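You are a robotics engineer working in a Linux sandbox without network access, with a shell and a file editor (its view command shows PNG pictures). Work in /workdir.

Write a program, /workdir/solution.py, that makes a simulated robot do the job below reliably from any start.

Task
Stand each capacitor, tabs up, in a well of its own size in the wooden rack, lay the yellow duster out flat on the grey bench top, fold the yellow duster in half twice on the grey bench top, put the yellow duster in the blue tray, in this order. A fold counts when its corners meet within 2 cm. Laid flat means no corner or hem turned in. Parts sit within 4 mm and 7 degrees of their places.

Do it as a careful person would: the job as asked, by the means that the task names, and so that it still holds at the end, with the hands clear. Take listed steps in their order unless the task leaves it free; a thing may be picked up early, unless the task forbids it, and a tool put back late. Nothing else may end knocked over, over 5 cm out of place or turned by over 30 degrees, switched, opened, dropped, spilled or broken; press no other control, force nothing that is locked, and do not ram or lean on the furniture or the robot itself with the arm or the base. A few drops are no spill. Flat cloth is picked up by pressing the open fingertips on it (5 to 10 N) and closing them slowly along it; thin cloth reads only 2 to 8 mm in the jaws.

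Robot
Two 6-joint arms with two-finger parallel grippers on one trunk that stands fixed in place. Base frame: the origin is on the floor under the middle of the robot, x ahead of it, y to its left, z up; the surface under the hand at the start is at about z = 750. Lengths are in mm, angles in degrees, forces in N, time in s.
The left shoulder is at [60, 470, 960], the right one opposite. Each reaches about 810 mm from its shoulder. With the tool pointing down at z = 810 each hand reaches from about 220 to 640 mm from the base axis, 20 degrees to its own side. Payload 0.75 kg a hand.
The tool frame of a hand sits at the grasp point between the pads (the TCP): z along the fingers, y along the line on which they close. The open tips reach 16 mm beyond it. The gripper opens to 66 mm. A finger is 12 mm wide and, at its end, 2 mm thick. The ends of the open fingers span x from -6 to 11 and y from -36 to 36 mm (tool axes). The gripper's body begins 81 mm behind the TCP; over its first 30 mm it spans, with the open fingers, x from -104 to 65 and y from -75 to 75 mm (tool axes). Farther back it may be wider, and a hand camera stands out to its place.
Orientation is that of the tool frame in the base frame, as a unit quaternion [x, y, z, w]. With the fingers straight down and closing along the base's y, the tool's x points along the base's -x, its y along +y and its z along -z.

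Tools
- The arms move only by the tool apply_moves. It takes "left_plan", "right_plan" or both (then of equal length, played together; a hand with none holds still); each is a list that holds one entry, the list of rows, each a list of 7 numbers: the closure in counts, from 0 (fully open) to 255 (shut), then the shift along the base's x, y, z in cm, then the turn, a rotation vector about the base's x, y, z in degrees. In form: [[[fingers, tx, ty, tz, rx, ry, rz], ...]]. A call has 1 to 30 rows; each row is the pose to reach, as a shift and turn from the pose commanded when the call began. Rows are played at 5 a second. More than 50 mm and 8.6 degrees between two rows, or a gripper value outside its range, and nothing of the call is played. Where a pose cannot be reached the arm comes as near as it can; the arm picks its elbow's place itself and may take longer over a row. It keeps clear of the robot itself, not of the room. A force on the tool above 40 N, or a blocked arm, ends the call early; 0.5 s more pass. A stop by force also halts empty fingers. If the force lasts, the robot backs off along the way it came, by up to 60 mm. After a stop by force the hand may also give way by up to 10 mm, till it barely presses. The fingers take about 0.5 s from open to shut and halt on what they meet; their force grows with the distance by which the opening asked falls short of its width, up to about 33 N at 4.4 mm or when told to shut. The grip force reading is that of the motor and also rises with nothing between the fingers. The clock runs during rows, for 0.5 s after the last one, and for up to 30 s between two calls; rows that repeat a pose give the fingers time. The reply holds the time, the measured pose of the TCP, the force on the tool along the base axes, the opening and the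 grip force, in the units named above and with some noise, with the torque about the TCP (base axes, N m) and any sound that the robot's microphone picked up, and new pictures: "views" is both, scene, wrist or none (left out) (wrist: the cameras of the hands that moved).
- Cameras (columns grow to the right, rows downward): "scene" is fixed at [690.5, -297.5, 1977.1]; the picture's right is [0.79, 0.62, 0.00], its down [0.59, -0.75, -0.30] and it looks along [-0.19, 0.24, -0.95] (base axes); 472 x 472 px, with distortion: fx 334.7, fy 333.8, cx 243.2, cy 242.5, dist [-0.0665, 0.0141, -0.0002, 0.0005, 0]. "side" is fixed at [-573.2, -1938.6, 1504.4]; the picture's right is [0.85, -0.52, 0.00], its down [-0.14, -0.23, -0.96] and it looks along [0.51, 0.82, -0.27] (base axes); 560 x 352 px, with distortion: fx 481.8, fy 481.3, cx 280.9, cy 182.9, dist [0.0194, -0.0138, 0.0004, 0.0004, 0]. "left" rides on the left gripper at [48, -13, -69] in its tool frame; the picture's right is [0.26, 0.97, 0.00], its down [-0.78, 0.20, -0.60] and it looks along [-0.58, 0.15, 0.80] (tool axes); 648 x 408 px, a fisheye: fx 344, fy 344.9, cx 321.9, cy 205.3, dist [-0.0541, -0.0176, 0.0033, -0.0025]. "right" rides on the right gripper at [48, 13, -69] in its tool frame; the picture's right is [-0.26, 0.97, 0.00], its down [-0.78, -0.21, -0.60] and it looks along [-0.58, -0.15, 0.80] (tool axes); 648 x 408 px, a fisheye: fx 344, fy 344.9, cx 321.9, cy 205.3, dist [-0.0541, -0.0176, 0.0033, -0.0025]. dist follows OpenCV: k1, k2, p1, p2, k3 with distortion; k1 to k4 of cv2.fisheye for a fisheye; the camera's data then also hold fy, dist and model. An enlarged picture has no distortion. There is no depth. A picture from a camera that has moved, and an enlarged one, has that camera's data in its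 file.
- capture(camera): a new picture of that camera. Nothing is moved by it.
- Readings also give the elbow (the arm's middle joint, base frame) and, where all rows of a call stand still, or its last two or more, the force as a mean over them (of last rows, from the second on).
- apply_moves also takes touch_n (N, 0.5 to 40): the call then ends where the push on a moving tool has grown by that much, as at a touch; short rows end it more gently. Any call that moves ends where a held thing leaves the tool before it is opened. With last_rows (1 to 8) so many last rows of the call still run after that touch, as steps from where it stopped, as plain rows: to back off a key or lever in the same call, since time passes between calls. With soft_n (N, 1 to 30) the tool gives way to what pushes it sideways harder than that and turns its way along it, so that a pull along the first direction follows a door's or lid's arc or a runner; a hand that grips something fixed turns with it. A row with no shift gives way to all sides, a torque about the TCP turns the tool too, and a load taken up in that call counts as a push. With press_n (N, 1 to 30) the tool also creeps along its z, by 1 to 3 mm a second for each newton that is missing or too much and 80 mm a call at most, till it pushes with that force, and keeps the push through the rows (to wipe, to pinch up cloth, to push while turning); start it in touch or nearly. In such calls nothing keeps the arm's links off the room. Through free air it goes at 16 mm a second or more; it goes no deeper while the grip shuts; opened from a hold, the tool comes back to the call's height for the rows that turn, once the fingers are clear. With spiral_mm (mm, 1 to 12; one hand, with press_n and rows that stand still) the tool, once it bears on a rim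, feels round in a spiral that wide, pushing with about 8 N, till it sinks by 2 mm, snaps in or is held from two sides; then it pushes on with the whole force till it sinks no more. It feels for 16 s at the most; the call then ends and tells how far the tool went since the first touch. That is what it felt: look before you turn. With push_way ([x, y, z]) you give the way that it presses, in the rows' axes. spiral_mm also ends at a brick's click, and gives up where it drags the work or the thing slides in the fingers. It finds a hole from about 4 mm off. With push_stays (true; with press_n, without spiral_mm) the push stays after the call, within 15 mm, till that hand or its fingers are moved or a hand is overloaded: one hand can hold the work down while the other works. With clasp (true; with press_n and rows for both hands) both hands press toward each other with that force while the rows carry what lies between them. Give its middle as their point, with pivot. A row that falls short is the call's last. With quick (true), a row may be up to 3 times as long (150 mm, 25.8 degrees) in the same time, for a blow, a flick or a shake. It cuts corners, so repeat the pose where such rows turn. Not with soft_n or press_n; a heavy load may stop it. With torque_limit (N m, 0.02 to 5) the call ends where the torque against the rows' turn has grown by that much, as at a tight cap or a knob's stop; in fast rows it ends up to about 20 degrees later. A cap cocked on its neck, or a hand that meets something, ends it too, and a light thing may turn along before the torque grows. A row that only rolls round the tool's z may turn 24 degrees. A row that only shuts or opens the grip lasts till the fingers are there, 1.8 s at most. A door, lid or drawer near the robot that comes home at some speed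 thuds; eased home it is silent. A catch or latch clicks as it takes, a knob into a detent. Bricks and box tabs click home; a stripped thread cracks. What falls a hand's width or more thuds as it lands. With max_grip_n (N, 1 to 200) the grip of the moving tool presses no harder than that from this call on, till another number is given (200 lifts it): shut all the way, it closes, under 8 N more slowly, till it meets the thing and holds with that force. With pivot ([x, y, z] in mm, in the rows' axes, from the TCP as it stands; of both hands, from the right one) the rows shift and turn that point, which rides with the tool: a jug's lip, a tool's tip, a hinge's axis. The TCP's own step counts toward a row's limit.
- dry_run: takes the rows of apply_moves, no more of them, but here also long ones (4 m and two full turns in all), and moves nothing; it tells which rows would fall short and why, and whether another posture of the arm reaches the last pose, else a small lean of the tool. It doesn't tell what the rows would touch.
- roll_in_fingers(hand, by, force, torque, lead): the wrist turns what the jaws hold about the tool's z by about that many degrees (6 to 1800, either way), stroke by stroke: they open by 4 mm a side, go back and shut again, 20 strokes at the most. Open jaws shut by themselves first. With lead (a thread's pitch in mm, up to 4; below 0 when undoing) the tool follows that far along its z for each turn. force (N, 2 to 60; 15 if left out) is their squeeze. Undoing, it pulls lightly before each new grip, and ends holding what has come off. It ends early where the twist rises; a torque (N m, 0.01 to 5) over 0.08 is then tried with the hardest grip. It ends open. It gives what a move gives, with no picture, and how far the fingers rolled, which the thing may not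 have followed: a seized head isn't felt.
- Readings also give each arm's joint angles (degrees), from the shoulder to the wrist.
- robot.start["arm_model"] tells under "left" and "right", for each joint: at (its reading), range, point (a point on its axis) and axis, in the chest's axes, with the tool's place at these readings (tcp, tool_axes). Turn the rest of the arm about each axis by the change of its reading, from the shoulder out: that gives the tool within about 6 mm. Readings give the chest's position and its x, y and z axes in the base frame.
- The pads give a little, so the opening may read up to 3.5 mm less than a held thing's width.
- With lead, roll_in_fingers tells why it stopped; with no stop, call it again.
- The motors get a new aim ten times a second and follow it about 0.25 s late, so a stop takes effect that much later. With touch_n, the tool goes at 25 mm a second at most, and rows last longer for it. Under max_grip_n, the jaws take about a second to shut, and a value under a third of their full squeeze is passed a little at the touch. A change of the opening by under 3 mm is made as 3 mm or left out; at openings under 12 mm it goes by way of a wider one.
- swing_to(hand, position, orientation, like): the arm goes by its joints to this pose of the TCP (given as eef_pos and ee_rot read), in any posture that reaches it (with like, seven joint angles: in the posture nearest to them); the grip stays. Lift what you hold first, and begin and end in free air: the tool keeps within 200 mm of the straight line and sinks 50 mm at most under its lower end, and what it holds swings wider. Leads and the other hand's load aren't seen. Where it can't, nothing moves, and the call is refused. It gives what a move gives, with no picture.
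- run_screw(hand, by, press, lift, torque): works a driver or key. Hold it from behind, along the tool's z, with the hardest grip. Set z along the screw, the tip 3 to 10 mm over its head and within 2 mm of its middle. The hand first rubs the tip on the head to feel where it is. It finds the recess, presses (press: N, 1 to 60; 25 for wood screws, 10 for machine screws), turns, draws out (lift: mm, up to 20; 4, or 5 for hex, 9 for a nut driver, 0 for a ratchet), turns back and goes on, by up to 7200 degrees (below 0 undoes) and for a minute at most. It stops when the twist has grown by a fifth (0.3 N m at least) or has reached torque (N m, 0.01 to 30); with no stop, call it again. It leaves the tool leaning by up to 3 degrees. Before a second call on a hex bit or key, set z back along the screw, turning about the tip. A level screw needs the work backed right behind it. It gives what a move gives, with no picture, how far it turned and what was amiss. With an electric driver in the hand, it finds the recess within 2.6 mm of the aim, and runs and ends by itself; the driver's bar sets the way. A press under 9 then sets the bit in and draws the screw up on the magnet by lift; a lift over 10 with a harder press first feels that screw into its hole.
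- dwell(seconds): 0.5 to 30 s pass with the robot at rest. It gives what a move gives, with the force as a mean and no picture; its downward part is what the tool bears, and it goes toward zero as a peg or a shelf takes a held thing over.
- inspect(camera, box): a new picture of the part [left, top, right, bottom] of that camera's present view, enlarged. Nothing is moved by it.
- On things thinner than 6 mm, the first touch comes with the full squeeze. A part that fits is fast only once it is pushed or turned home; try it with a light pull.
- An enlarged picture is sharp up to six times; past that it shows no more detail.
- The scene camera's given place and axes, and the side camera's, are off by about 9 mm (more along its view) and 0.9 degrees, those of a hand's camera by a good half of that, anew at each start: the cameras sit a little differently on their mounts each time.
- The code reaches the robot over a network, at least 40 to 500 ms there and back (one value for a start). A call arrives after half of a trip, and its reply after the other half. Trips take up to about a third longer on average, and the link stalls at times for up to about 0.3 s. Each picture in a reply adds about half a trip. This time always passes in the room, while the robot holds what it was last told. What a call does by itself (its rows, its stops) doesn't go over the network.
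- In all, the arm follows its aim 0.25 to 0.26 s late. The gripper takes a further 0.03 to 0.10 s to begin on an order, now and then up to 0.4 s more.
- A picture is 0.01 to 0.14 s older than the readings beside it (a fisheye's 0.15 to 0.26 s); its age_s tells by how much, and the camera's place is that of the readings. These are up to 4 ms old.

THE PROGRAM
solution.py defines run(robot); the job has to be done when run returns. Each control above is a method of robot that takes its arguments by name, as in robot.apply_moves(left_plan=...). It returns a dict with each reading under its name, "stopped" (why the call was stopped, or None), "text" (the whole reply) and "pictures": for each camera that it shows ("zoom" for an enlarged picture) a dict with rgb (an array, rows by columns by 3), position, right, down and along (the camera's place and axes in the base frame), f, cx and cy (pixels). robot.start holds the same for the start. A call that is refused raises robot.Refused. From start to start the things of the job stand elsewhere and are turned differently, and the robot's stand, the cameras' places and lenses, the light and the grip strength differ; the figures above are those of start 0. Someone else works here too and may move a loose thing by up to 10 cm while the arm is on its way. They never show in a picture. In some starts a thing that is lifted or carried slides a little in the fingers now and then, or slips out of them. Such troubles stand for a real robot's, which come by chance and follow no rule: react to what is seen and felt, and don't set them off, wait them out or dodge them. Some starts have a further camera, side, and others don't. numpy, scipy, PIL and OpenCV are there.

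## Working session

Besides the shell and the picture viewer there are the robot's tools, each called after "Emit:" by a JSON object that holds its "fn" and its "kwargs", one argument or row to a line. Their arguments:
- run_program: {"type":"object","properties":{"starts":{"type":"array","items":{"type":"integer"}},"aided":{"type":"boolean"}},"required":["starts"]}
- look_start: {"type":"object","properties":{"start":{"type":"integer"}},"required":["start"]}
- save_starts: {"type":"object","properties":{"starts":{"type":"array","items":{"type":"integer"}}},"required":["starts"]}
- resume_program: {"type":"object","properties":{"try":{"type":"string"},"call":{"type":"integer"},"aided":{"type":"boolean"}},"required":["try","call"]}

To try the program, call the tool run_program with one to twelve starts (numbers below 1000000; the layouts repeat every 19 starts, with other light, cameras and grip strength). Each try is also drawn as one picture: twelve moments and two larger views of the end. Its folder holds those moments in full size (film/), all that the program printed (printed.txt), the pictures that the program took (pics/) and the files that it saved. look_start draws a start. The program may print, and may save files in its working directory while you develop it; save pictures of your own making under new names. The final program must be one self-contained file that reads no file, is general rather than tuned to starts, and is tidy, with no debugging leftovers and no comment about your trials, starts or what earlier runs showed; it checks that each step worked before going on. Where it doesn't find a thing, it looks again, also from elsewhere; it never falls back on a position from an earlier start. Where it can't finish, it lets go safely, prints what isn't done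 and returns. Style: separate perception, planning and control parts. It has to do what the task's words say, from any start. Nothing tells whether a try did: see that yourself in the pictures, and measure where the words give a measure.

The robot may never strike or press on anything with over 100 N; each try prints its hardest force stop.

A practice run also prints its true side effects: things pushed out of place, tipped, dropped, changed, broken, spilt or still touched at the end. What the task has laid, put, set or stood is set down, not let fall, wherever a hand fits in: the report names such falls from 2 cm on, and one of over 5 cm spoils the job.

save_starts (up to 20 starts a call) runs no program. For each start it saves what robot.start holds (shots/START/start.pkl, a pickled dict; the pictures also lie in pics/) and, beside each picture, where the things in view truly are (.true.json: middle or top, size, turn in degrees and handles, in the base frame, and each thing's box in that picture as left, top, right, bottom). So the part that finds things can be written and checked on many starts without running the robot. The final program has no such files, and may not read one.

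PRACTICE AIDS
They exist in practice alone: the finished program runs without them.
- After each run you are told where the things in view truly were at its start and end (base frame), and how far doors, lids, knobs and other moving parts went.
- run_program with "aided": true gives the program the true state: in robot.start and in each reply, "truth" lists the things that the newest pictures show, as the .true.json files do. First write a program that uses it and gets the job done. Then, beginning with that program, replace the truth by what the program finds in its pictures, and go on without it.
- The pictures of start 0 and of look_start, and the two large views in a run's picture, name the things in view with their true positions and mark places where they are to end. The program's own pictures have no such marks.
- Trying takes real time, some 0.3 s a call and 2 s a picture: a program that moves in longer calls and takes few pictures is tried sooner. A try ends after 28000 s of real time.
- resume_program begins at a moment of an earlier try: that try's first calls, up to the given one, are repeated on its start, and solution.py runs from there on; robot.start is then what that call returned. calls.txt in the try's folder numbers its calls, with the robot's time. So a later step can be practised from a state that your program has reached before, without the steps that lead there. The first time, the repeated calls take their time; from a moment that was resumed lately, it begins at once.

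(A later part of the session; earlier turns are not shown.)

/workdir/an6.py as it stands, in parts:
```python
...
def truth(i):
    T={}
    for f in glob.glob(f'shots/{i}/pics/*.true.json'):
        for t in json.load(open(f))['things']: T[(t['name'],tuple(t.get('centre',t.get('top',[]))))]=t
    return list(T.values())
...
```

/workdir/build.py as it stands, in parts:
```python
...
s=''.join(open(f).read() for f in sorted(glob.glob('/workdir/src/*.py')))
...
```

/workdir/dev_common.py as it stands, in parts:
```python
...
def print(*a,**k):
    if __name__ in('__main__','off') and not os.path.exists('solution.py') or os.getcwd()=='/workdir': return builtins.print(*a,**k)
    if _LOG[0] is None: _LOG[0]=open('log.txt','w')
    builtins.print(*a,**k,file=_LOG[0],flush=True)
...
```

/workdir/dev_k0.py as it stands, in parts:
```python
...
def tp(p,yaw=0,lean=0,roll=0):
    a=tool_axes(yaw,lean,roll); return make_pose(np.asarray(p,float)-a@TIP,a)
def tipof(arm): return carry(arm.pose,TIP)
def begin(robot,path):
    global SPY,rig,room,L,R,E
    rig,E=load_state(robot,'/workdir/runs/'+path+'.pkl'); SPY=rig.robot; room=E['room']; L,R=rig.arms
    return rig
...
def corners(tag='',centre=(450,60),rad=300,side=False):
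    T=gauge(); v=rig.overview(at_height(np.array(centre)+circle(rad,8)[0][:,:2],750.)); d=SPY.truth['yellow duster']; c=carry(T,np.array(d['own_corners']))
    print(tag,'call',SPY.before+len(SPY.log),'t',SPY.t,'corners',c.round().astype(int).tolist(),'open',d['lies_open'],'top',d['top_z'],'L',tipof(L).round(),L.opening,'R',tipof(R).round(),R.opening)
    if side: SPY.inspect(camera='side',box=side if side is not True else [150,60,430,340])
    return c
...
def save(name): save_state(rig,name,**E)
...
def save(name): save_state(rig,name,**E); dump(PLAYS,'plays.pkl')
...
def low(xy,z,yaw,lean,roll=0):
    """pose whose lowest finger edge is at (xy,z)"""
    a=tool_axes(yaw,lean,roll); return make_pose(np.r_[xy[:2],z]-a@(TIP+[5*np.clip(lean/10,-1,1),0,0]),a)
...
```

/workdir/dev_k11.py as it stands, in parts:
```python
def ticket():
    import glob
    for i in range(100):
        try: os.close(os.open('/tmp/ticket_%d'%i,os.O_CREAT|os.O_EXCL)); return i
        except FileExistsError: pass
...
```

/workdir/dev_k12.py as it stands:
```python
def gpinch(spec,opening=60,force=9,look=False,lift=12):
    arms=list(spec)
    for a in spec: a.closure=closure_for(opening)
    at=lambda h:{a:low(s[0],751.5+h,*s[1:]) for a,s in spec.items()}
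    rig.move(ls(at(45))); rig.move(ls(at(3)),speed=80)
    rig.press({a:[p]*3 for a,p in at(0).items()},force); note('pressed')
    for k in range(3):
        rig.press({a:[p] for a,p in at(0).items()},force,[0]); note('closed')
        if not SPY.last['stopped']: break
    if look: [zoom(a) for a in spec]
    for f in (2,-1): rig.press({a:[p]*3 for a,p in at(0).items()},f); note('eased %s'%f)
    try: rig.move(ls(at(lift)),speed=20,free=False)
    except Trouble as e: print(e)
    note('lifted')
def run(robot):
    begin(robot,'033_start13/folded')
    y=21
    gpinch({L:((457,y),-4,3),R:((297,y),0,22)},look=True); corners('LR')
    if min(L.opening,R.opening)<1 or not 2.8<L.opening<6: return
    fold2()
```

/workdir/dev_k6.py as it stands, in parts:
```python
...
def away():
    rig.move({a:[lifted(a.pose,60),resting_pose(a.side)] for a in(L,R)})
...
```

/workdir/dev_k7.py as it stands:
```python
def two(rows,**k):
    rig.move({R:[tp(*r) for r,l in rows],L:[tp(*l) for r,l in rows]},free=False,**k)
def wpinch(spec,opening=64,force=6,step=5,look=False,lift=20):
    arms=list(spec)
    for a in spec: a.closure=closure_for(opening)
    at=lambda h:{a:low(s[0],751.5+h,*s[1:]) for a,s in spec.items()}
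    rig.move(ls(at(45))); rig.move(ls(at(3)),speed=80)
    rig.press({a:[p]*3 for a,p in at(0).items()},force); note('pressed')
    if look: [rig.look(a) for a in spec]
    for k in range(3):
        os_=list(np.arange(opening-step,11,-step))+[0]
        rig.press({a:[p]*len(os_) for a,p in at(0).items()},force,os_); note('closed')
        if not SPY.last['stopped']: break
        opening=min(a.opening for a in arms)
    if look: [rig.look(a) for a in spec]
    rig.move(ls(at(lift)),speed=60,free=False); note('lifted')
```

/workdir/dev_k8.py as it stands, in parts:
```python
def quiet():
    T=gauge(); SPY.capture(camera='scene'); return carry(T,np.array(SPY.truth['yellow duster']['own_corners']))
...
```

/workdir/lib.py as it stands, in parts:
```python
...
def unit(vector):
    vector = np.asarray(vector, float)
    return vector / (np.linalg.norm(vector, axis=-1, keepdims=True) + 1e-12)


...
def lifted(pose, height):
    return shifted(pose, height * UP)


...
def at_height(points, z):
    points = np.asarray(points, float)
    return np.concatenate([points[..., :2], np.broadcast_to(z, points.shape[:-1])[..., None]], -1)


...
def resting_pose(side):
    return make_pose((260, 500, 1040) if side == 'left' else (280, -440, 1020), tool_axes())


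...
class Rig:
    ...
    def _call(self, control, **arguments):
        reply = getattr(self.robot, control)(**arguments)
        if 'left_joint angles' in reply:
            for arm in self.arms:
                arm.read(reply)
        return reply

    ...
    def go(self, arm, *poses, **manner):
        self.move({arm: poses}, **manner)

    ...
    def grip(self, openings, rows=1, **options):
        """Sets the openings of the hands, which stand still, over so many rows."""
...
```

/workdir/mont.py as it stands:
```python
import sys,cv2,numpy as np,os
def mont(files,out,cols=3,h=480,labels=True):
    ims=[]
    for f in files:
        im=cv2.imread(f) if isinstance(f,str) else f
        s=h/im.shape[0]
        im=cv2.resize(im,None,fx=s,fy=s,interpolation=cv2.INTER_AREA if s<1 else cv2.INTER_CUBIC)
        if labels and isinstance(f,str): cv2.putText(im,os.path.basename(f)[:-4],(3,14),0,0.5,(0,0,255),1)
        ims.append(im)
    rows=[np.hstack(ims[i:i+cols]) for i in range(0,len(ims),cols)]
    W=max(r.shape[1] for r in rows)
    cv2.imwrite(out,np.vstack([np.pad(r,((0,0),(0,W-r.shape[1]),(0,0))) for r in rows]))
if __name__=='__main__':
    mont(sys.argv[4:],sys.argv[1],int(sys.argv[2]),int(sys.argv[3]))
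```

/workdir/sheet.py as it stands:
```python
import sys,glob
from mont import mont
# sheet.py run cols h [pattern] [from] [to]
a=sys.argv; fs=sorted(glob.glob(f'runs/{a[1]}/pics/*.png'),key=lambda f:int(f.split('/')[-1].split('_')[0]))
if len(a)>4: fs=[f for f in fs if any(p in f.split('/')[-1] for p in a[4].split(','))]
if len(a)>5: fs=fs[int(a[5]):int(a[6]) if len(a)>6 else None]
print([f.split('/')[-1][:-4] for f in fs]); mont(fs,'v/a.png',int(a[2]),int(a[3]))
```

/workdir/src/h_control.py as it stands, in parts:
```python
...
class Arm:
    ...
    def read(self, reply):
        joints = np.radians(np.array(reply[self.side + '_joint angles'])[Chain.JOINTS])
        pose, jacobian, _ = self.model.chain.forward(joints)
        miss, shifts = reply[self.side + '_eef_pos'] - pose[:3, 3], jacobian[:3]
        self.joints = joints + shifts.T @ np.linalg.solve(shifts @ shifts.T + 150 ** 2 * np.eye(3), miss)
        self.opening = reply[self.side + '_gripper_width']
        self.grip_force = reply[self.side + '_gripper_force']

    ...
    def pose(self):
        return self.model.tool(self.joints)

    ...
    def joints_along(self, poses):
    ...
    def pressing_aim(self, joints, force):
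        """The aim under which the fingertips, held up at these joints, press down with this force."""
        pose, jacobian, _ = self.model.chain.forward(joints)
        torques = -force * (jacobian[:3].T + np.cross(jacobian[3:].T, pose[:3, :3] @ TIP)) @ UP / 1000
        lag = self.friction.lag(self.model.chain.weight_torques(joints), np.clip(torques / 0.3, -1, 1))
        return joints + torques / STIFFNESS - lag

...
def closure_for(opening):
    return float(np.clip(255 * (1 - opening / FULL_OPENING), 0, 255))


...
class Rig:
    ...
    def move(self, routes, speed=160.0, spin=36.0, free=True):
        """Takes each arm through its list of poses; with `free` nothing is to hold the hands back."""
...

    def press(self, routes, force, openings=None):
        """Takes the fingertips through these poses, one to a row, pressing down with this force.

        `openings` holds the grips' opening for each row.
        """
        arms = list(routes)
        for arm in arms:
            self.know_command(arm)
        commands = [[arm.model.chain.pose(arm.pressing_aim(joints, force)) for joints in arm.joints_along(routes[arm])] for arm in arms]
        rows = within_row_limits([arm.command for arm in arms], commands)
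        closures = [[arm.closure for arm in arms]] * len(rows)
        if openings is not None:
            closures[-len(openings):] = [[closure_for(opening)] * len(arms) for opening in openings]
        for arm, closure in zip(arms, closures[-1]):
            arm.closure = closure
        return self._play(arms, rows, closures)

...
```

Emit:
{"fn": "resume_program", "kwargs": {
  "try": "runs/041_start13",
  "call": 403,
  "aided": true
}}

```text
start 13: the program crashed; ended at 676 s after 21 calls; force stops 0; side effects: duster is still touched; picture: runs/043_start13/film.png
truly, at the start (base frame, mm): wooden capacitor rack middle [621.0, 366.0, 764.0], turned -72.0 degrees; blue capacitor middle [427.0, 353.0, 782.0], turned -123.0 degrees; blue capacitor middle [353.0, 551.0, 782.0], turned -109.0 degrees; white capacitor middle [352.0, 221.0, 785.0], turned -55.0 degrees; white capacitor middle [349.0, 462.0, 785.0], turned -62.0 degrees; silver capacitor middle [417.0, 456.0, 789.0], turned -81.0 degrees; silver capacitor middle [478.0, 445.0, 789.0], turned -80.0 degrees; black capacitor middle [476.0, 505.0, 793.0], turned -93.0 degrees; black capacitor middle [310.0, 282.0, 793.0], turned -96.0 degrees; yellow duster middle [431.0, 66.0, 768.0], its own corners [[517.0, 90.0, 751.0], [569.0, 37.0, 763.0], [298.0, 75.0, 752.0], [399.0, 164.0, 751.0]], 26% lying open; grey bench top top [600.0, 115.0, 750.0], turned 90.0 degrees; duster tray top [450.0, -250.0, 754.0], turned -90.0 degrees; blue tray middle [450.0, -250.0, 765.0], turned -90.0 degrees
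truly, at the end (base frame, mm): wooden capacitor rack middle [622.0, 366.0, 764.0], turned -72.0 degrees; blue capacitor middle [630.0, 461.0, 790.0], turned -113.0 degrees; blue capacitor middle [575.0, 443.0, 790.0], turned -139.0 degrees; white capacitor middle [592.0, 392.0, 793.0], turned -25.0 degrees; white capacitor middle [647.0, 409.0, 793.0], turned -52.0 degrees; silver capacitor middle [608.0, 337.0, 797.0], turned -89.0 degrees; silver capacitor middle [664.0, 354.0, 797.0], turned -111.0 degrees; black capacitor middle [682.0, 296.0, 801.0], turned -73.0 degrees; black capacitor middle [627.0, 278.0, 801.0], turned -117.0 degrees; yellow duster middle [379.0, 70.0, 760.0], its own corners [[475.0, 114.0, 753.0], [470.0, 125.0, 756.0], [470.0, 142.0, 756.0], [471.0, 134.0, 751.0]], 23% lying open; grey bench top top [600.0, 115.0, 750.0], turned 90.0 degrees; duster tray top [450.0, -250.0, 754.0], turned -90.0 degrees; blue tray middle [450.0, -250.0, 765.0], turned -90.0 degrees
Traceback (most recent call last):
  File "solution.py", line 2139, in run
    two([row(*r)],speed=60); c=quiet(); print(r,(c-tipof(L)*[1,1,0]).round().astype(int).tolist(),SPY.truth['yellow duster']['top_z'],L.opening); rig.look(L,carry(L.pose,box_surface((-20,-70,0),(20,70,60),200)))
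    ~~~^^^^^^^^^^^^^^^^^^^^
  File "solution.py", line 2010, in two
    rig.move({R:[tp(*r) for r,l in rows],L:[tp(*l) for r,l in rows]},free=False,**k)
    ~~~~~~~~^^^^^^^^^^^^^^^^^^^^^^^^^^^^^^^^^^^^^^^^^^^^^^^^^^^^^^^^^^^^^^^^^^^^^^^^
  File "solution.py", line 1460, in move
    tracks = [arm.joints_along(poses) for arm, poses in zip(arms, timed)]
              ~~~~~~~~~~~~~~~~^^^^^^^
  File "solution.py", line 1348, in joints_along
    raise Trouble(f'the {self.side} arm does not reach {np.round(pose[:3, 3])}')
<run_path>.Trouble: the left arm does not reach [ 454.    9.  784.]
```

```bash
cd /workdir && cat runs/043_start13/log.txt; python3 sheet.py 043_start13 4 360 right,left,zoom 1
```

```text
(135, 900) [[24, -21, 777], [18, 6, 788], [17, 12, 769], [19, -8, 769]] 920.0 3.5
(130, 880) [[20, -20, 754], [14, -3, 762], [15, 9, 751], [17, -4, 751]] 899.0 3.5
(120, 865) [[22, -10, 752], [16, 7, 755], [17, 22, 751], [18, 10, 751]] 883.0 3.5
(100, 845) [[23, 12, 752], [15, 34, 754], [18, 44, 751], [19, 33, 751]] 862.0 3.5
(75, 820) [[23, 39, 752], [15, 60, 754], [17, 69, 752], [18, 59, 751]] 837.0 3.5
(50, 795) [[23, 63, 753], [16, 82, 755], [18, 94, 753], [19, 83, 751]] 812.0 3.5
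(25, 775) [[25, 88, 753], [20, 99, 756], [20, 116, 756], [21, 108, 751]] 795.0 3.5
['467_zoom', '470_zoom', '473_zoom', '476_zoom', '479_zoom', '482_zoom', '485_zoom']
```

View /workdir/v/a.png

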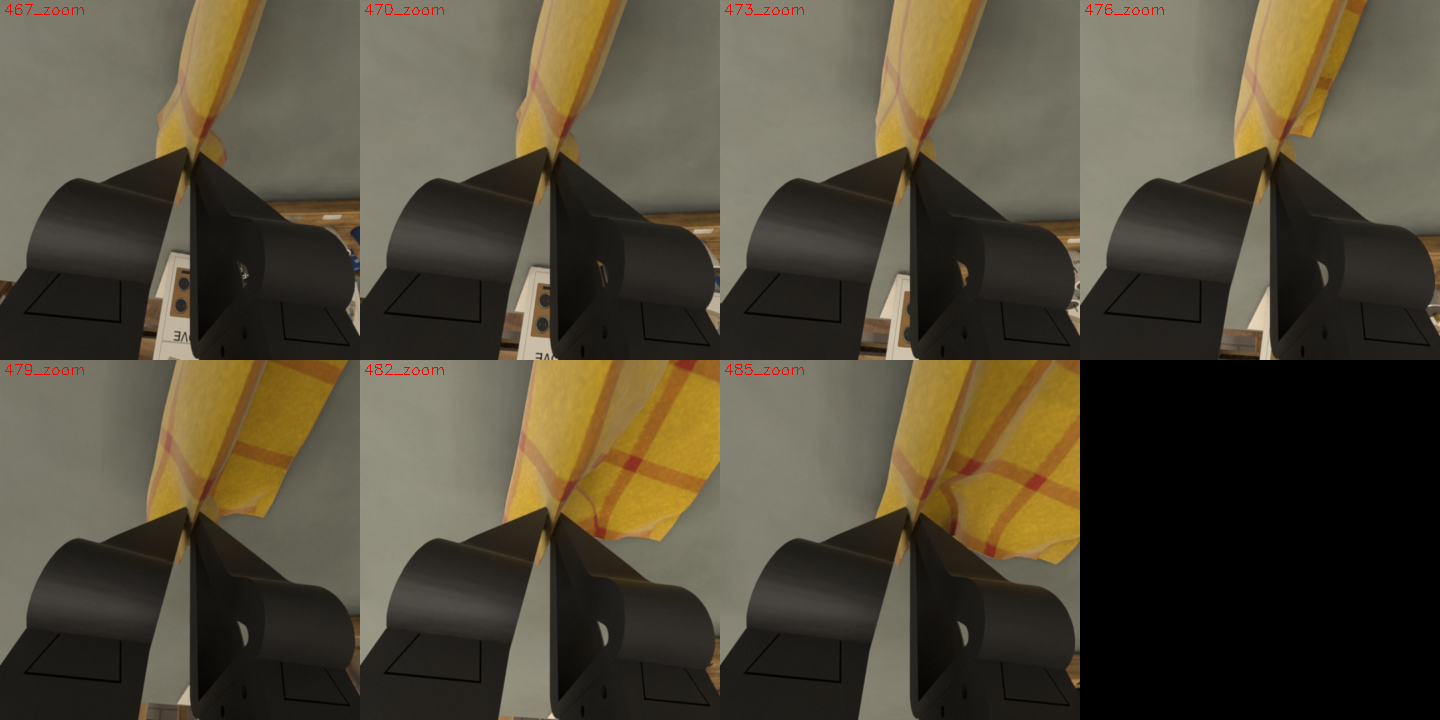

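```bash
cd /workdir && cat > dev_k13.py <<'E'
def show(tag):
    c=quiet()[[0,3,2,1]]; t=tipof(L); print(f'{tag:12s} y',(c[:,1]-t[1]).round(),'z',(c[:,2]-750).round(),'x',(c[:,0]-t[0]).round(),'spread',round(max(np.linalg.norm(a-b) for a in c for b in c)),'top',SPY.truth['yellow duster']['top_z'],L.opening)
def lay(path,lead=0,speed=100):
    path=np.array(path,float); s=np.r_[0,np.cumsum(np.linalg.norm(np.diff(path,axis=0),axis=1))]
    at=lambda u:np.array([np.interp(u,s,path[:,k]) for k in (0,1)])
    rows=[]
    for u in np.linspace(0,s[-1]+abs(lead),12)[1:]:
        r,l=at(u-max(0,-lead)),at(u-max(0,lead)); dx=np.sqrt(157**2-np.sum((r-l)**2))
        rows.append((((452-dx,*r),10,24,15),((452,*l),-5,np.interp(l[0],(0,60),(6,0)),0)))
    two(rows,speed=speed)
def up(): two([(((295,30,900),10,24,15),((452,30,900),-5,8,0)),(((295,150,905),10,24,15),((452,150,905),0,0,0))],speed=130)
def run(robot):
    begin(robot,'041_start13/up')
    show('hang'); rig._call('dwell',seconds=20); show('20 s')
    A=[(150,905),(135,878),(100,845),(45,795),(15,772),(7,766)]
    up(); show('hang')
    for tag,path,lead in (('zip',A,55),('plain',A,0),('unzip',A,-55),('steep',[(150,905),(148,870),(130,835),(60,790),(7,766)],0),('plain',A,0)):
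        try: lay(path,lead)
        except Trouble as e: print(e)
        show(tag); up(); show('  hang')
E
python3 build.py dev_k0.py dev_k6.py dev_k7.py dev_k8.py dev_k9.py dev_k11.py dev_k12.py dev_k13.py
```

```text
(no output)
```

Emit:
{"fn": "resume_program", "kwargs": {
  "try": "runs/041_start13",
  "call": 403,
  "aided": true
}}

```text
start 13: the program crashed; ended at 701 s after 16 calls; force stops 0; side effects: duster is still touched; picture: runs/044_start13/film.png
truly, at the start (base frame, mm): wooden capacitor rack middle [621.0, 366.0, 764.0], turned -72.0 degrees; blue capacitor middle [427.0, 353.0, 782.0], turned -123.0 degrees; blue capacitor middle [353.0, 551.0, 782.0], turned -109.0 degrees; white capacitor middle [352.0, 221.0, 785.0], turned -55.0 degrees; white capacitor middle [349.0, 462.0, 785.0], turned -62.0 degrees; silver capacitor middle [417.0, 456.0, 789.0], turned -81.0 degrees; silver capacitor middle [478.0, 445.0, 789.0], turned -80.0 degrees; black capacitor middle [476.0, 505.0, 793.0], turned -93.0 degrees; black capacitor middle [310.0, 282.0, 793.0], turned -96.0 degrees; yellow duster middle [431.0, 66.0, 768.0], its own corners [[517.0, 90.0, 751.0], [569.0, 37.0, 763.0], [298.0, 75.0, 752.0], [399.0, 164.0, 751.0]], 26% lying open; grey bench top top [600.0, 115.0, 750.0], turned 90.0 degrees; duster tray top [450.0, -250.0, 754.0], turned -90.0 degrees; blue tray middle [450.0, -250.0, 765.0], turned -90.0 degrees
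truly, at the end (base frame, mm): wooden capacitor rack middle [622.0, 366.0, 764.0], turned -72.0 degrees; blue capacitor middle [630.0, 461.0, 790.0], turned -113.0 degrees; blue capacitor middle [575.0, 443.0, 790.0], turned -139.0 degrees; white capacitor middle [592.0, 392.0, 793.0], turned -25.0 degrees; white capacitor middle [647.0, 409.0, 793.0], turned -52.0 degrees; silver capacitor middle [608.0, 337.0, 797.0], turned -89.0 degrees; silver capacitor middle [664.0, 354.0, 797.0], turned -111.0 degrees; black capacitor middle [682.0, 296.0, 801.0], turned -73.0 degrees; black capacitor middle [627.0, 278.0, 801.0], turned -117.0 degrees; yellow duster middle [375.0, 146.0, 828.0], its own corners [[454.0, 125.0, 751.0], [451.0, 145.0, 759.0], [453.0, 158.0, 751.0], [454.0, 154.0, 751.0]], 8% lying open; grey bench top top [600.0, 115.0, 750.0], turned 90.0 degrees; duster tray top [450.0, -250.0, 754.0], turned -90.0 degrees; blue tray middle [450.0, -250.0, 765.0], turned -90.0 degrees
Traceback (most recent call last):
  File "solution.py", line 2154, in run
    show(tag); up(); show('  hang')
               ~~^^
  File "solution.py", line 2145, in up
    def up(): two([(((295,30,900),10,24,15),((452,30,900),-5,8,0)),(((295,150,905),10,24,15),((452,150,905),0,0,0))],speed=130)
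              ~~~^^^^^^^^^^^^^^^^^^^^^^^^^^^^^^^^^^^^^^^^^^^^^^^^^^^^^^^^^^^^^^^^^^^^^^^^^^^^^^^^^^^^^^^^^^^^^^^^^^^^^^^^^^^^^^
  File "solution.py", line 2010, in two
    rig.move({R:[tp(*r) for r,l in rows],L:[tp(*l) for r,l in rows]},free=False,**k)
    ~~~~~~~~^^^^^^^^^^^^^^^^^^^^^^^^^^^^^^^^^^^^^^^^^^^^^^^^^^^^^^^^^^^^^^^^^^^^^^^^
  File "solution.py", line 1458, in move
    self.know_command(arm)
    ~~~~~~~~~~~~~~~~~^^^^^
  File "solution.py", line 1437, in know_command
    self._swing(arm, arm.joints)
    ~~~~~~~~~~~^^^^^^^^^^^^^^^^^
  File "solution.py", line 1428, in _swing
    reply = self._call('swing_to', hand=arm.side, position=command[:3, 3].tolist(),
  File "solution.py", line 1420, in _call
    reply = getattr(self.robot, control)(**arguments)
  File "solution.py", line 1843, in g
    t=time.time(); r=f(**kw); s.note(r); s.last=r
                     ~^^^^^^
Refused: it found no way there; nothing moved
```

```bash
cd /workdir && cat runs/044_start13/log.txt
```

```text
hang         y [-23.  -7.  13.   7.] z [ 35.  28.  27.  46.] x [ 25.  20.  19.  20.] spread 37 top 927.0 3.5
20 s         y [-22.  -6.  14.   7.] z [ 37.  29.  29.  47.] x [ 24.  19.  18.  18.] spread 37 top 930.0 3.5
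hang         y [-28. -11.  11.   5.] z [ 32.  25.  24.  43.] x [ 26.  22.  22.  22.] spread 40 top 923.0 3.5
zip          y [  97.  119.  124.  107.] z [ 6.  2.  8.  7.] x [ 38.  24.  23.  18.] spread 30 top 786.0 3.5
  hang       y [-18.  -8.  14.   8.] z [ 31.  24.  23.  41.] x [ 24.  20.  18.  18.] spread 34 top 927.0 3.5
plain        y [  97.  118.  124.  105.] z [  4.   3.  12.   7.] x [ 29.  23.  23.  23.] spread 29 top 786.0 3.5
  hang       y [-24. -13.   6.  -1.] z [ 31.  23.  22.  41.] x [ 23.  22.  21.  20.] spread 31 top 922.0 3.5
unzip        y [-11.  18.  21.   9.] z [ 1.  1.  1.  9.] x [ 4.  4.  3.  1.] spread 32 top 919.0 3.5
```

```bash
cd /workdir && ls runs/033_start13/pics | grep png | tail -12; python3 sheet.py 033_start13 3 520 right,left,zoom 0; sed -n '/^def run/,$p' runs/023_start13/solution.py;  sed -n '/^def run/,$p' runs/022_start13/solution.py
```

```text
423_zoom.png
424_zoom.png
429_left.png
430_right.png
432_zoom.png
440_zoom.png
441_zoom.png
445_zoom.png
['423_zoom', '424_zoom', '429_left', '430_right', '432_zoom', '440_zoom', '441_zoom', '445_zoom']
def run(robot):
    begin(robot,'022_start13/hang')
    both([(450,1150,15,55,0),(245,1140,15,45,0)],204); note('hang')
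    both([(262,1112,15,45,0),(305,1075,15,45,0),(455,940,15,42,0),(595,800,15,37,0),(630,764,15,35,0),(640,758,15,35,0)],204,speed=130); note('down')
    c=corners('down'); rig.grip({L:42,R:42},rows=1); away()
    c=corners('flat',side=True); save('flat')
    w=bis_pinch(c,look=True); print('w',w)
    both([(310,850,115,25,3),(330,1000,90,45,8),(245,1135,90,45,8)],w); note('hang')
    c=corners('hang',side=True); [rig.look(a) for a in(L,R)]; save('hang')
    both([(258,1100,90,45,8),(300,1062,90,45,8),(445,930,75,40,8),(578,800,55,34,6),(612,766,45,32,2),(622,758,45,32,0)],w,speed=130); note('down')
    c=corners('down'); [rig.look(a) for a in(L,R)]; save('down')
    rig.grip({L:32,R:32},rows=1); [rig.look(a) for a in(L,R)]; away()
    c=corners('flat',side=True); save('flat2')
def run(robot):
    begin(robot,'018_start13/flat')
    L.friction=Friction(); L.command=None; R.command=None
    c=corners('start')
    e=unit(at_height(c[1]-c[0],0)); n=np.cross(UP,e); yaw=np.degrees(bearing(-n))
    kpinch({R:(c[0]+e*49+n*12,-e,yaw+8,33),L:(c[1]-e*49+n*12,e,yaw-20,20)},opening=42,look=True)
    H=((L,20+91,-15),(R,20-91,15))
    path=[(520,900,40),(560,1140,65),(660,1140,76)]
    rig.move({a:[tp((x,y,z),w,l) for x,z,l in path] for a,y,w in H},speed=140,free=False); note('hang')
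    c=corners('hang',side=True); save('hang')
    path=[(650,1112,72),(610,1075,62),(470,940,38),(330,800,14),(292,764,8),(284,758,8)]
    rig.move({a:[tp((x,y,z),w,l) for x,z,l in path] for a,y,w in H},speed=130,free=False); note('down')
    c=corners('down',side=True); [rig.look(a) for a in(L,R)]; save('down')
    rig.grip({L:42,R:42},rows=3); [rig.look(a) for a in(L,R)]
    rig.move({a:[lifted(a.pose,60),resting_pose(a.side)] for a in(L,R)})
    c=corners('flat',side=True); save('flat')
```

View /workdir/v/a.png

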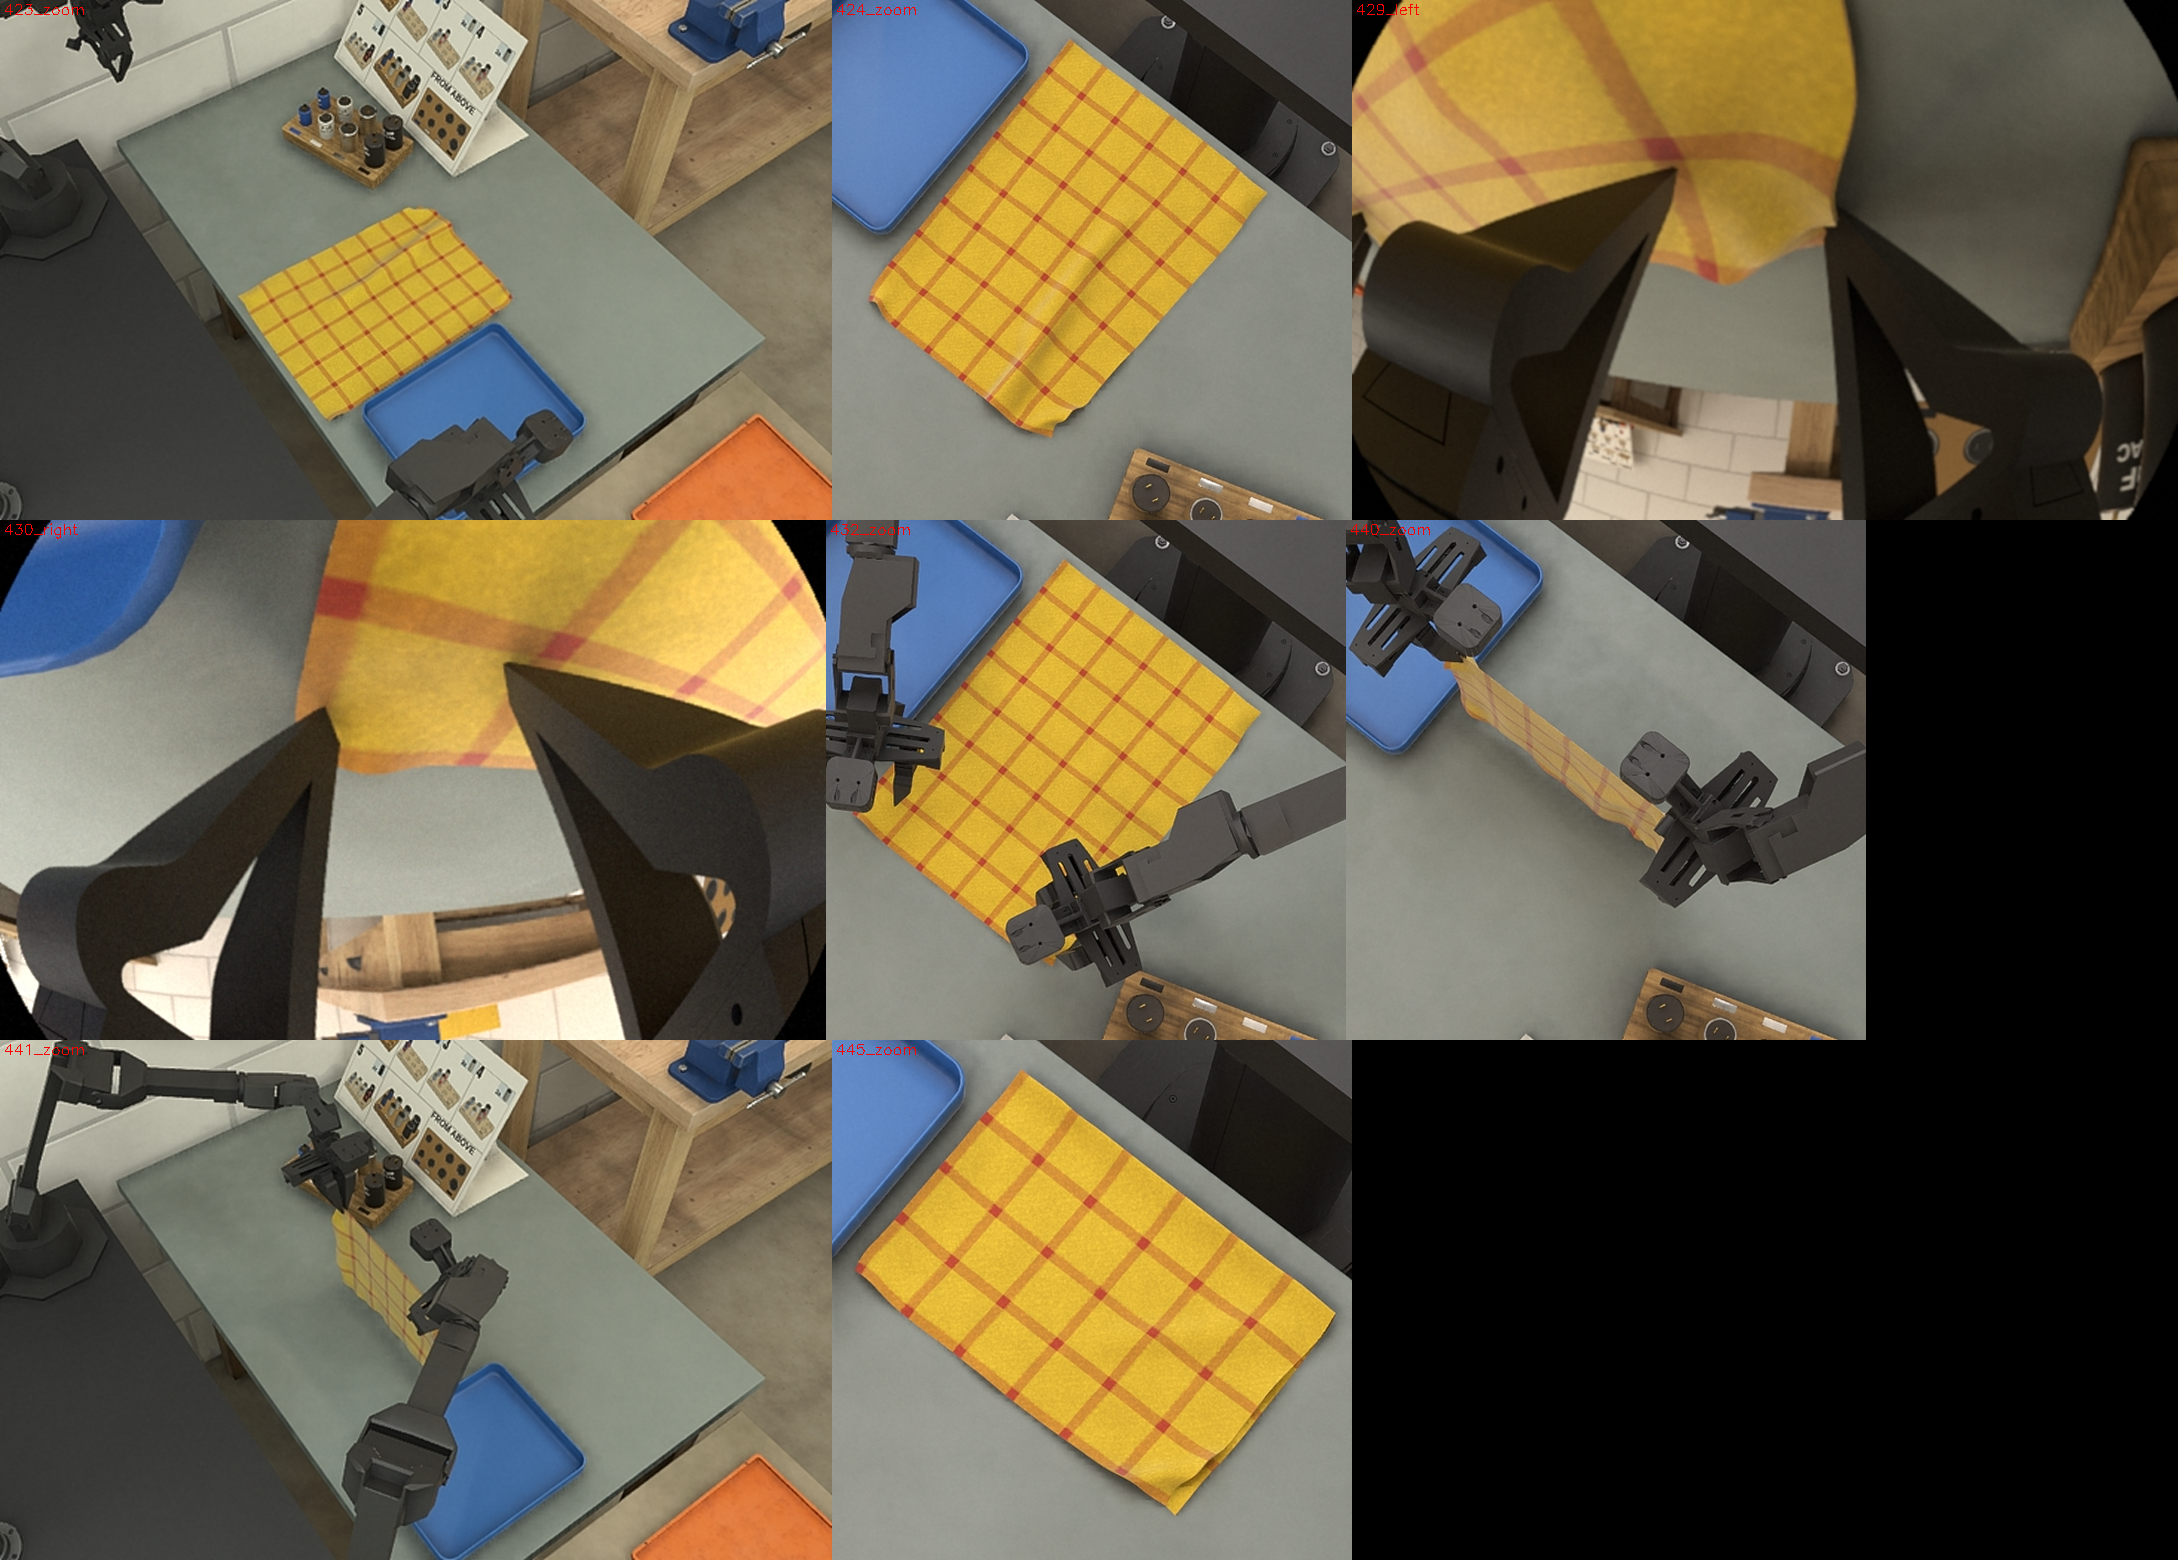

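```bash
cd /workdir && python3 - <<'E'
s=open('src/h_control.py').read()
s=s.replace('''    def press(self, routes, force, openings=None):
        """Takes the fingertips through these poses, one to a row, pressing down with this force.
''','''    def press(self, routes, forces, openings=None):
        """Takes the fingertips through these poses, one to a row, pressing down with this force, or with a force each.
''')
s=s.replace('''        commands = [[arm.model.chain.pose(arm.pressing_aim(joints, force)) for joints in arm.joints_along(routes[arm])] for arm in arms]
''','''        commands = [[arm.model.chain.pose(arm.pressing_aim(joints, force)) for joints in arm.joints_along(routes[arm])]
                    for arm, force in zip(arms, np.broadcast_to(forces, len(arms)))]
''')
open('src/h_control.py','w').write(s)
E
cat > dev_k14.py <<'E'
def edges(c): return [round(np.linalg.norm(c[i]-c[j]),1) for i,j in((0,1),(1,2),(2,3),(3,0),(0,2),(1,3))]
def iron(s,p0,p1,sy,sl,a,q,ay,al,fs=1.5,fa=10,op=16,n=12):
    S=lambda p,h:low(p,751.5+h,sy,sl); A=lambda h:low(q,751.5+h,ay,al)
    s.closure=closure_for(op); a.closure=closure_for(40)
    rig.move({s:[S(p0,40),S(p0,3)],a:[A(40),A(3)]})
    rig.press({s:[S(p0,0)]*2,a:[A(0)]*2},(fs,fa)); t=tipof(s); ta=tipof(a)
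    rig.press({s:[S(p0+(p1-p0)*u,0) for u in list(np.linspace(0,1,n+1)[1:])+[1,1]],a:[A(0)]*(n+2)},(fs,fa)); print('  stroke',t.round(1),tipof(s).round(1),'aim',p1.round(),'anchor moved',(tipof(a)-ta).round(1),SPY.last[s.side+'_wrist_force'])
    rig.move({x:[lifted(x.pose,40)] for x in(L,R)},free=False); away()
    c=corners('ironed',rad=270); print(edges(c)); return c
def run(robot):
    begin(robot,'023_start13/flat')
    c=corners('start',rad=270); print(edges(c))
    d=unit(at_height(c[1]-c[3],0)); c=iron(L,c[1]-75*d,c[1]+35*d,-20,32,R,c[3]+60*d,20,10)
    d=unit(at_height(c[0]-c[2],0)); c=iron(R,c[0]-75*d,c[0]+35*d,20,32,L,c[2]+60*d,-20,10)
    save('ironed')
E
python3 build.py dev_k0.py dev_k6.py dev_k7.py dev_k8.py dev_k9.py dev_k11.py dev_k12.py dev_k14.py
```

```text
(no output)
```

Emit:
{"fn": "resume_program", "kwargs": {
  "try": "runs/023_start13",
  "call": 367,
  "aided": true
}}

```text
start 13: the program crashed; ended at 612 s after 7 calls; force stops 0; side effects: none; picture: runs/045_start13/film.png
truly, at the start (base frame, mm): wooden capacitor rack middle [621.0, 366.0, 764.0], turned -72.0 degrees; blue capacitor middle [427.0, 353.0, 782.0], turned -123.0 degrees; blue capacitor middle [353.0, 551.0, 782.0], turned -109.0 degrees; white capacitor middle [352.0, 221.0, 785.0], turned -55.0 degrees; white capacitor middle [349.0, 462.0, 785.0], turned -62.0 degrees; silver capacitor middle [417.0, 456.0, 789.0], turned -81.0 degrees; silver capacitor middle [478.0, 445.0, 789.0], turned -80.0 degrees; black capacitor middle [476.0, 505.0, 793.0], turned -93.0 degrees; black capacitor middle [310.0, 282.0, 793.0], turned -96.0 degrees; yellow duster middle [431.0, 66.0, 768.0], its own corners [[517.0, 90.0, 751.0], [569.0, 37.0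, 763.0], [298.0, 75.0, 752.0], [399.0, 164.0, 751.0]], 26% lying open; grey bench top top [600.0, 115.0, 750.0], turned 90.0 degrees; duster tray top [450.0, -250.0, 754.0], turned -90.0 degrees; blue tray middle [450.0, -250.0, 765.0], turned -90.0 degrees
truly, at the end (base frame, mm): wooden capacitor rack middle [622.0, 366.0, 764.0], turned -72.0 degrees; blue capacitor middle [630.0, 461.0, 790.0], turned -113.0 degrees; blue capacitor middle [575.0, 443.0, 790.0], turned -139.0 degrees; white capacitor middle [592.0, 392.0, 793.0], turned -25.0 degrees; white capacitor middle [647.0, 409.0, 793.0], turned -52.0 degrees; silver capacitor middle [608.0, 337.0, 797.0], turned -89.0 degrees; silver capacitor middle [664.0, 354.0, 797.0], turned -111.0 degrees; black capacitor middle [682.0, 296.0, 801.0], turned -73.0 degrees; black capacitor middle [627.0, 278.0, 801.0], turned -117.0 degrees; yellow duster middle [511.0, 57.0, 751.0], its own corners [[671.0, -88.0, 751.0], [708.0, 191.0, 751.0], [334.0, 196.0, 751.0], [319.0, -90.0, 760.0]], 90% lying open; grey bench top top [600.0, 115.0, 750.0], turned 90.0 degrees; duster tray top [450.0, -250.0, 754.0], turned -90.0 degrees; blue tray middle [450.0, -250.0, 765.0], turned -90.0 degrees; wire brush middle [380.0, -750.0, 770.0], turned 160.0 degrees; steel motor plate middle [120.0, -750.0, 753.0], turned 90.0 degrees
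Traceback (most recent call last):
  File "solution.py", line 2149, in run
    d=unit(at_height(c[0]-c[2],0)); c=iron(R,c[0]-75*d,c[0]+35*d,20,32,L,c[2]+60*d,-20,10)
                                      ~~~~^^^^^^^^^^^^^^^^^^^^^^^^^^^^^^^^^^^^^^^^^^^^^^^^
  File "solution.py", line 2140, in iron
    rig.move({s:[S(p0,40),S(p0,3)],a:[A(40),A(3)]})
    ~~~~~~~~^^^^^^^^^^^^^^^^^^^^^^^^^^^^^^^^^^^^^^^
  File "solution.py", line 1460, in move
    tracks = [arm.joints_along(poses) for arm, poses in zip(arms, timed)]
              ~~~~~~~~~~~~~~~~^^^^^^^
  File "solution.py", line 1348, in joints_along
    raise Trouble(f'the {self.side} arm does not reach {np.round(pose[:3, 3])}')
<run_path>.Trouble: the right arm does not reach [613. -45. 787.]
```

```bash
cd /workdir && cat runs/045_start13/log.txt; python3 sheet.py 045_start13 3 450 zoom 1
```

```text
start call 368 t 594.3 corners [[656, -109, 751], [645, 153, 751], [268, 170, 751], [268, -124, 759]] open 0.96 top 769.0 L [  259.   501.  1024.] 41.6 R [ 278. -441. 1000.] 42.4
[np.float64(262.2), np.float64(377.4), np.float64(294.1), np.float64(388.4), np.float64(477.9), np.float64(467.9)]
  stroke [ 589.1  107.   755.9] [ 664.1  154.5  756.1] aim [ 673.  174.  751.] anchor moved [ 0.7  0.5 -0.1] [-25.0, 6.5, 9.2]
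ironed call 374 t 611.7 corners [[673, -92, 751], [710, 187, 751], [336, 192, 751], [321, -94, 760]] open 0.9 top 764.0 L [  259.   499.  1023.] 15.7 R [ 276. -440. 1004.] 39.4
[np.float64(281.4), np.float64(374.0), np.float64(286.5), np.float64(352.1), np.float64(440.7), np.float64(480.0)]
['424_zoom', '430_zoom']
```

View /workdir/v/a.png

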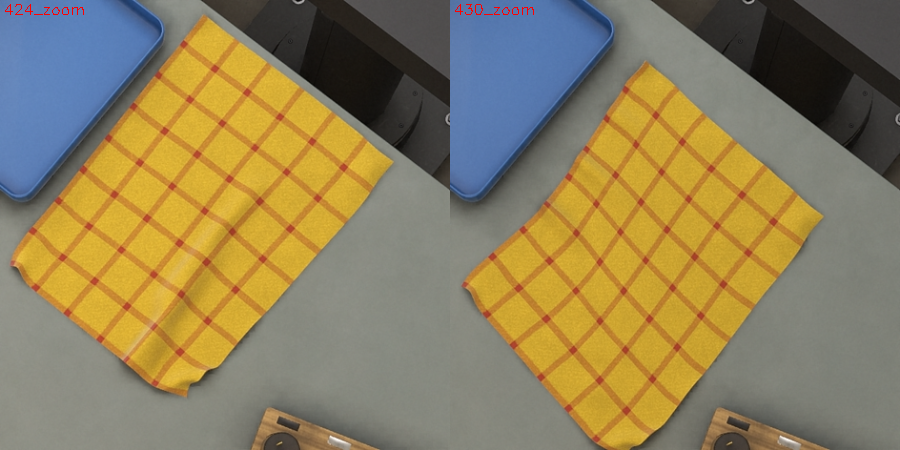

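```bash
cd /workdir
cat > dev_k15.py <<'E'
def show(tag,**k):
    c=corners(tag,**k); print('    spread',round(max(np.linalg.norm(a-b) for a in c for b in c))); return c
def run(robot):
    begin(robot,'041_start13/folded2')
    c=quiet(); i=ticket()
    x,y=381,-27
    op=(40,30)[i%2]
    gpinch({R:((x,y+(6,-4)[i%2]+op/2),0,5)},opening=op,look=True); show('pinched',centre=(380,30),rad=190)
    if R.opening<1: return
    rig.go(R,tp((x+20,y-30,790),0,5),tp((440,-110,815),0,5),tp((450,-160,815),0,5),free=False,speed=100); show('mid',centre=(420,-120),rad=200)
    rig.go(R,tp((450,-220,790),0,5),tp((450,-325,768),0,5),free=False,speed=100); show('in',centre=(450,-250),rad=200)
    rig.grip({R:20}); rig.go(R,lifted(R.pose,80),resting_pose('right')); show('end',centre=(450,-250),rad=200)
E
rm -f /tmp/ticket_*; python3 build.py dev_k0.py dev_k6.py dev_k7.py dev_k8.py dev_k9.py dev_k11.py dev_k12.py dev_k15.py
```

```text
(no output)
```

Emit:
{"fn": "resume_program", "kwargs": {
  "try": "runs/041_start13",
  "call": 411,
  "aided": true
}}

```text
start 13: the program ran to its end; ended at 701 s after 17 calls; force stops 0; side effects: none; picture: runs/046_start13/film.png
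truly, at the start (base frame, mm): wooden capacitor rack middle [621.0, 366.0, 764.0], turned -72.0 degrees; blue capacitor middle [427.0, 353.0, 782.0], turned -123.0 degrees; blue capacitor middle [353.0, 551.0, 782.0], turned -109.0 degrees; white capacitor middle [352.0, 221.0, 785.0], turned -55.0 degrees; white capacitor middle [349.0, 462.0, 785.0], turned -62.0 degrees; silver capacitor middle [417.0, 456.0, 789.0], turned -81.0 degrees; silver capacitor middle [478.0, 445.0, 789.0], turned -80.0 degrees; black capacitor middle [476.0, 505.0, 793.0], turned -93.0 degrees; black capacitor middle [310.0, 282.0, 793.0], turned -96.0 degrees; yellow duster middle [431.0, 66.0, 768.0], its own corners [[517.0, 90.0, 751.0], [569.0, 37.0, 763.0], [298.0, 75.0, 752.0], [399.0, 164.0, 751.0]], 26% lying open; grey bench top top [600.0, 115.0, 750.0], turned 90.0 degrees; duster tray top [450.0, -250.0, 754.0], turned -90.0 degrees; blue tray middle [450.0, -250.0, 765.0], turned -90.0 degrees
truly, at the end (base frame, mm): wooden capacitor rack middle [622.0, 366.0, 764.0], turned -72.0 degrees; blue capacitor middle [630.0, 461.0, 790.0], turned -113.0 degrees; blue capacitor middle [575.0, 443.0, 790.0], turned -139.0 degrees; white capacitor middle [592.0, 392.0, 793.0], turned -25.0 degrees; white capacitor middle [647.0, 409.0, 793.0], turned -52.0 degrees; silver capacitor middle [608.0, 337.0, 797.0], turned -89.0 degrees; silver capacitor middle [664.0, 354.0, 797.0], turned -111.0 degrees; black capacitor middle [682.0, 296.0, 801.0], turned -73.0 degrees; black capacitor middle [627.0, 278.0, 801.0], turned -117.0 degrees; yellow duster middle [440.0, -236.0, 759.0], its own corners [[521.0, -148.0, 759.0], [503.0, -207.0, 759.0], [510.0, -139.0, 774.0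], [511.0, -139.0, 772.0]], 30% lying open; grey bench top top [600.0, 115.0, 750.0], turned 90.0 degrees; duster tray top [450.0, -250.0, 754.0], turned -90.0 degrees; blue tray middle [450.0, -250.0, 765.0], turned -90.0 degrees; wire brush middle [380.0, -750.0, 770.0], turned 160.0 degrees; steel motor plate middle [120.0, -750.0, 753.0], turned 90.0 degrees
```

Emit:
{"fn": "resume_program", "kwargs": {
  "try": "runs/041_start13",
  "call": 411,
  "aided": true
}}

```text
start 13: the program ran to its end; ended at 697 s after 17 calls; force stops 0; side effects: none; picture: runs/047_start13/film.png
truly, at the start (base frame, mm): wooden capacitor rack middle [621.0, 366.0, 764.0], turned -72.0 degrees; blue capacitor middle [427.0, 353.0, 782.0], turned -123.0 degrees; blue capacitor middle [353.0, 551.0, 782.0], turned -109.0 degrees; white capacitor middle [352.0, 221.0, 785.0], turned -55.0 degrees; white capacitor middle [349.0, 462.0, 785.0], turned -62.0 degrees; silver capacitor middle [417.0, 456.0, 789.0], turned -81.0 degrees; silver capacitor middle [478.0, 445.0, 789.0], turned -80.0 degrees; black capacitor middle [476.0, 505.0, 793.0], turned -93.0 degrees; black capacitor middle [310.0, 282.0, 793.0], turned -96.0 degrees; yellow duster middle [431.0, 66.0, 768.0], its own corners [[517.0, 90.0, 751.0], [569.0, 37.0, 763.0], [298.0, 75.0, 752.0], [399.0, 164.0, 751.0]], 26% lying open; grey bench top top [600.0, 115.0, 750.0], turned 90.0 degrees; duster tray top [450.0, -250.0, 754.0], turned -90.0 degrees; blue tray middle [450.0, -250.0, 765.0], turned -90.0 degrees
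truly, at the end (base frame, mm): wooden capacitor rack middle [622.0, 366.0, 764.0], turned -72.0 degrees; blue capacitor middle [630.0, 461.0, 790.0], turned -113.0 degrees; blue capacitor middle [575.0, 443.0, 790.0], turned -139.0 degrees; white capacitor middle [592.0, 392.0, 793.0], turned -25.0 degrees; white capacitor middle [647.0, 409.0, 793.0], turned -52.0 degrees; silver capacitor middle [608.0, 337.0, 797.0], turned -89.0 degrees; silver capacitor middle [664.0, 354.0, 797.0], turned -111.0 degrees; black capacitor middle [682.0, 296.0, 801.0], turned -73.0 degrees; black capacitor middle [627.0, 278.0, 801.0], turned -117.0 degrees; yellow duster middle [450.0, -268.0, 759.0], its own corners [[546.0, -203.0, 758.0], [531.0, -213.0, 761.0], [538.0, -192.0, 767.0], [541.0, -195.0, 762.0]], 26% lying open; grey bench top top [600.0, 115.0, 750.0], turned 90.0 degrees; duster tray top [450.0, -250.0, 754.0], turned -90.0 degrees; blue tray middle [450.0, -250.0, 765.0], turned -90.0 degrees; wire brush middle [380.0, -750.0, 770.0], turned 160.0 degrees; steel motor plate middle [120.0, -750.0, 753.0], turned 90.0 degrees
```

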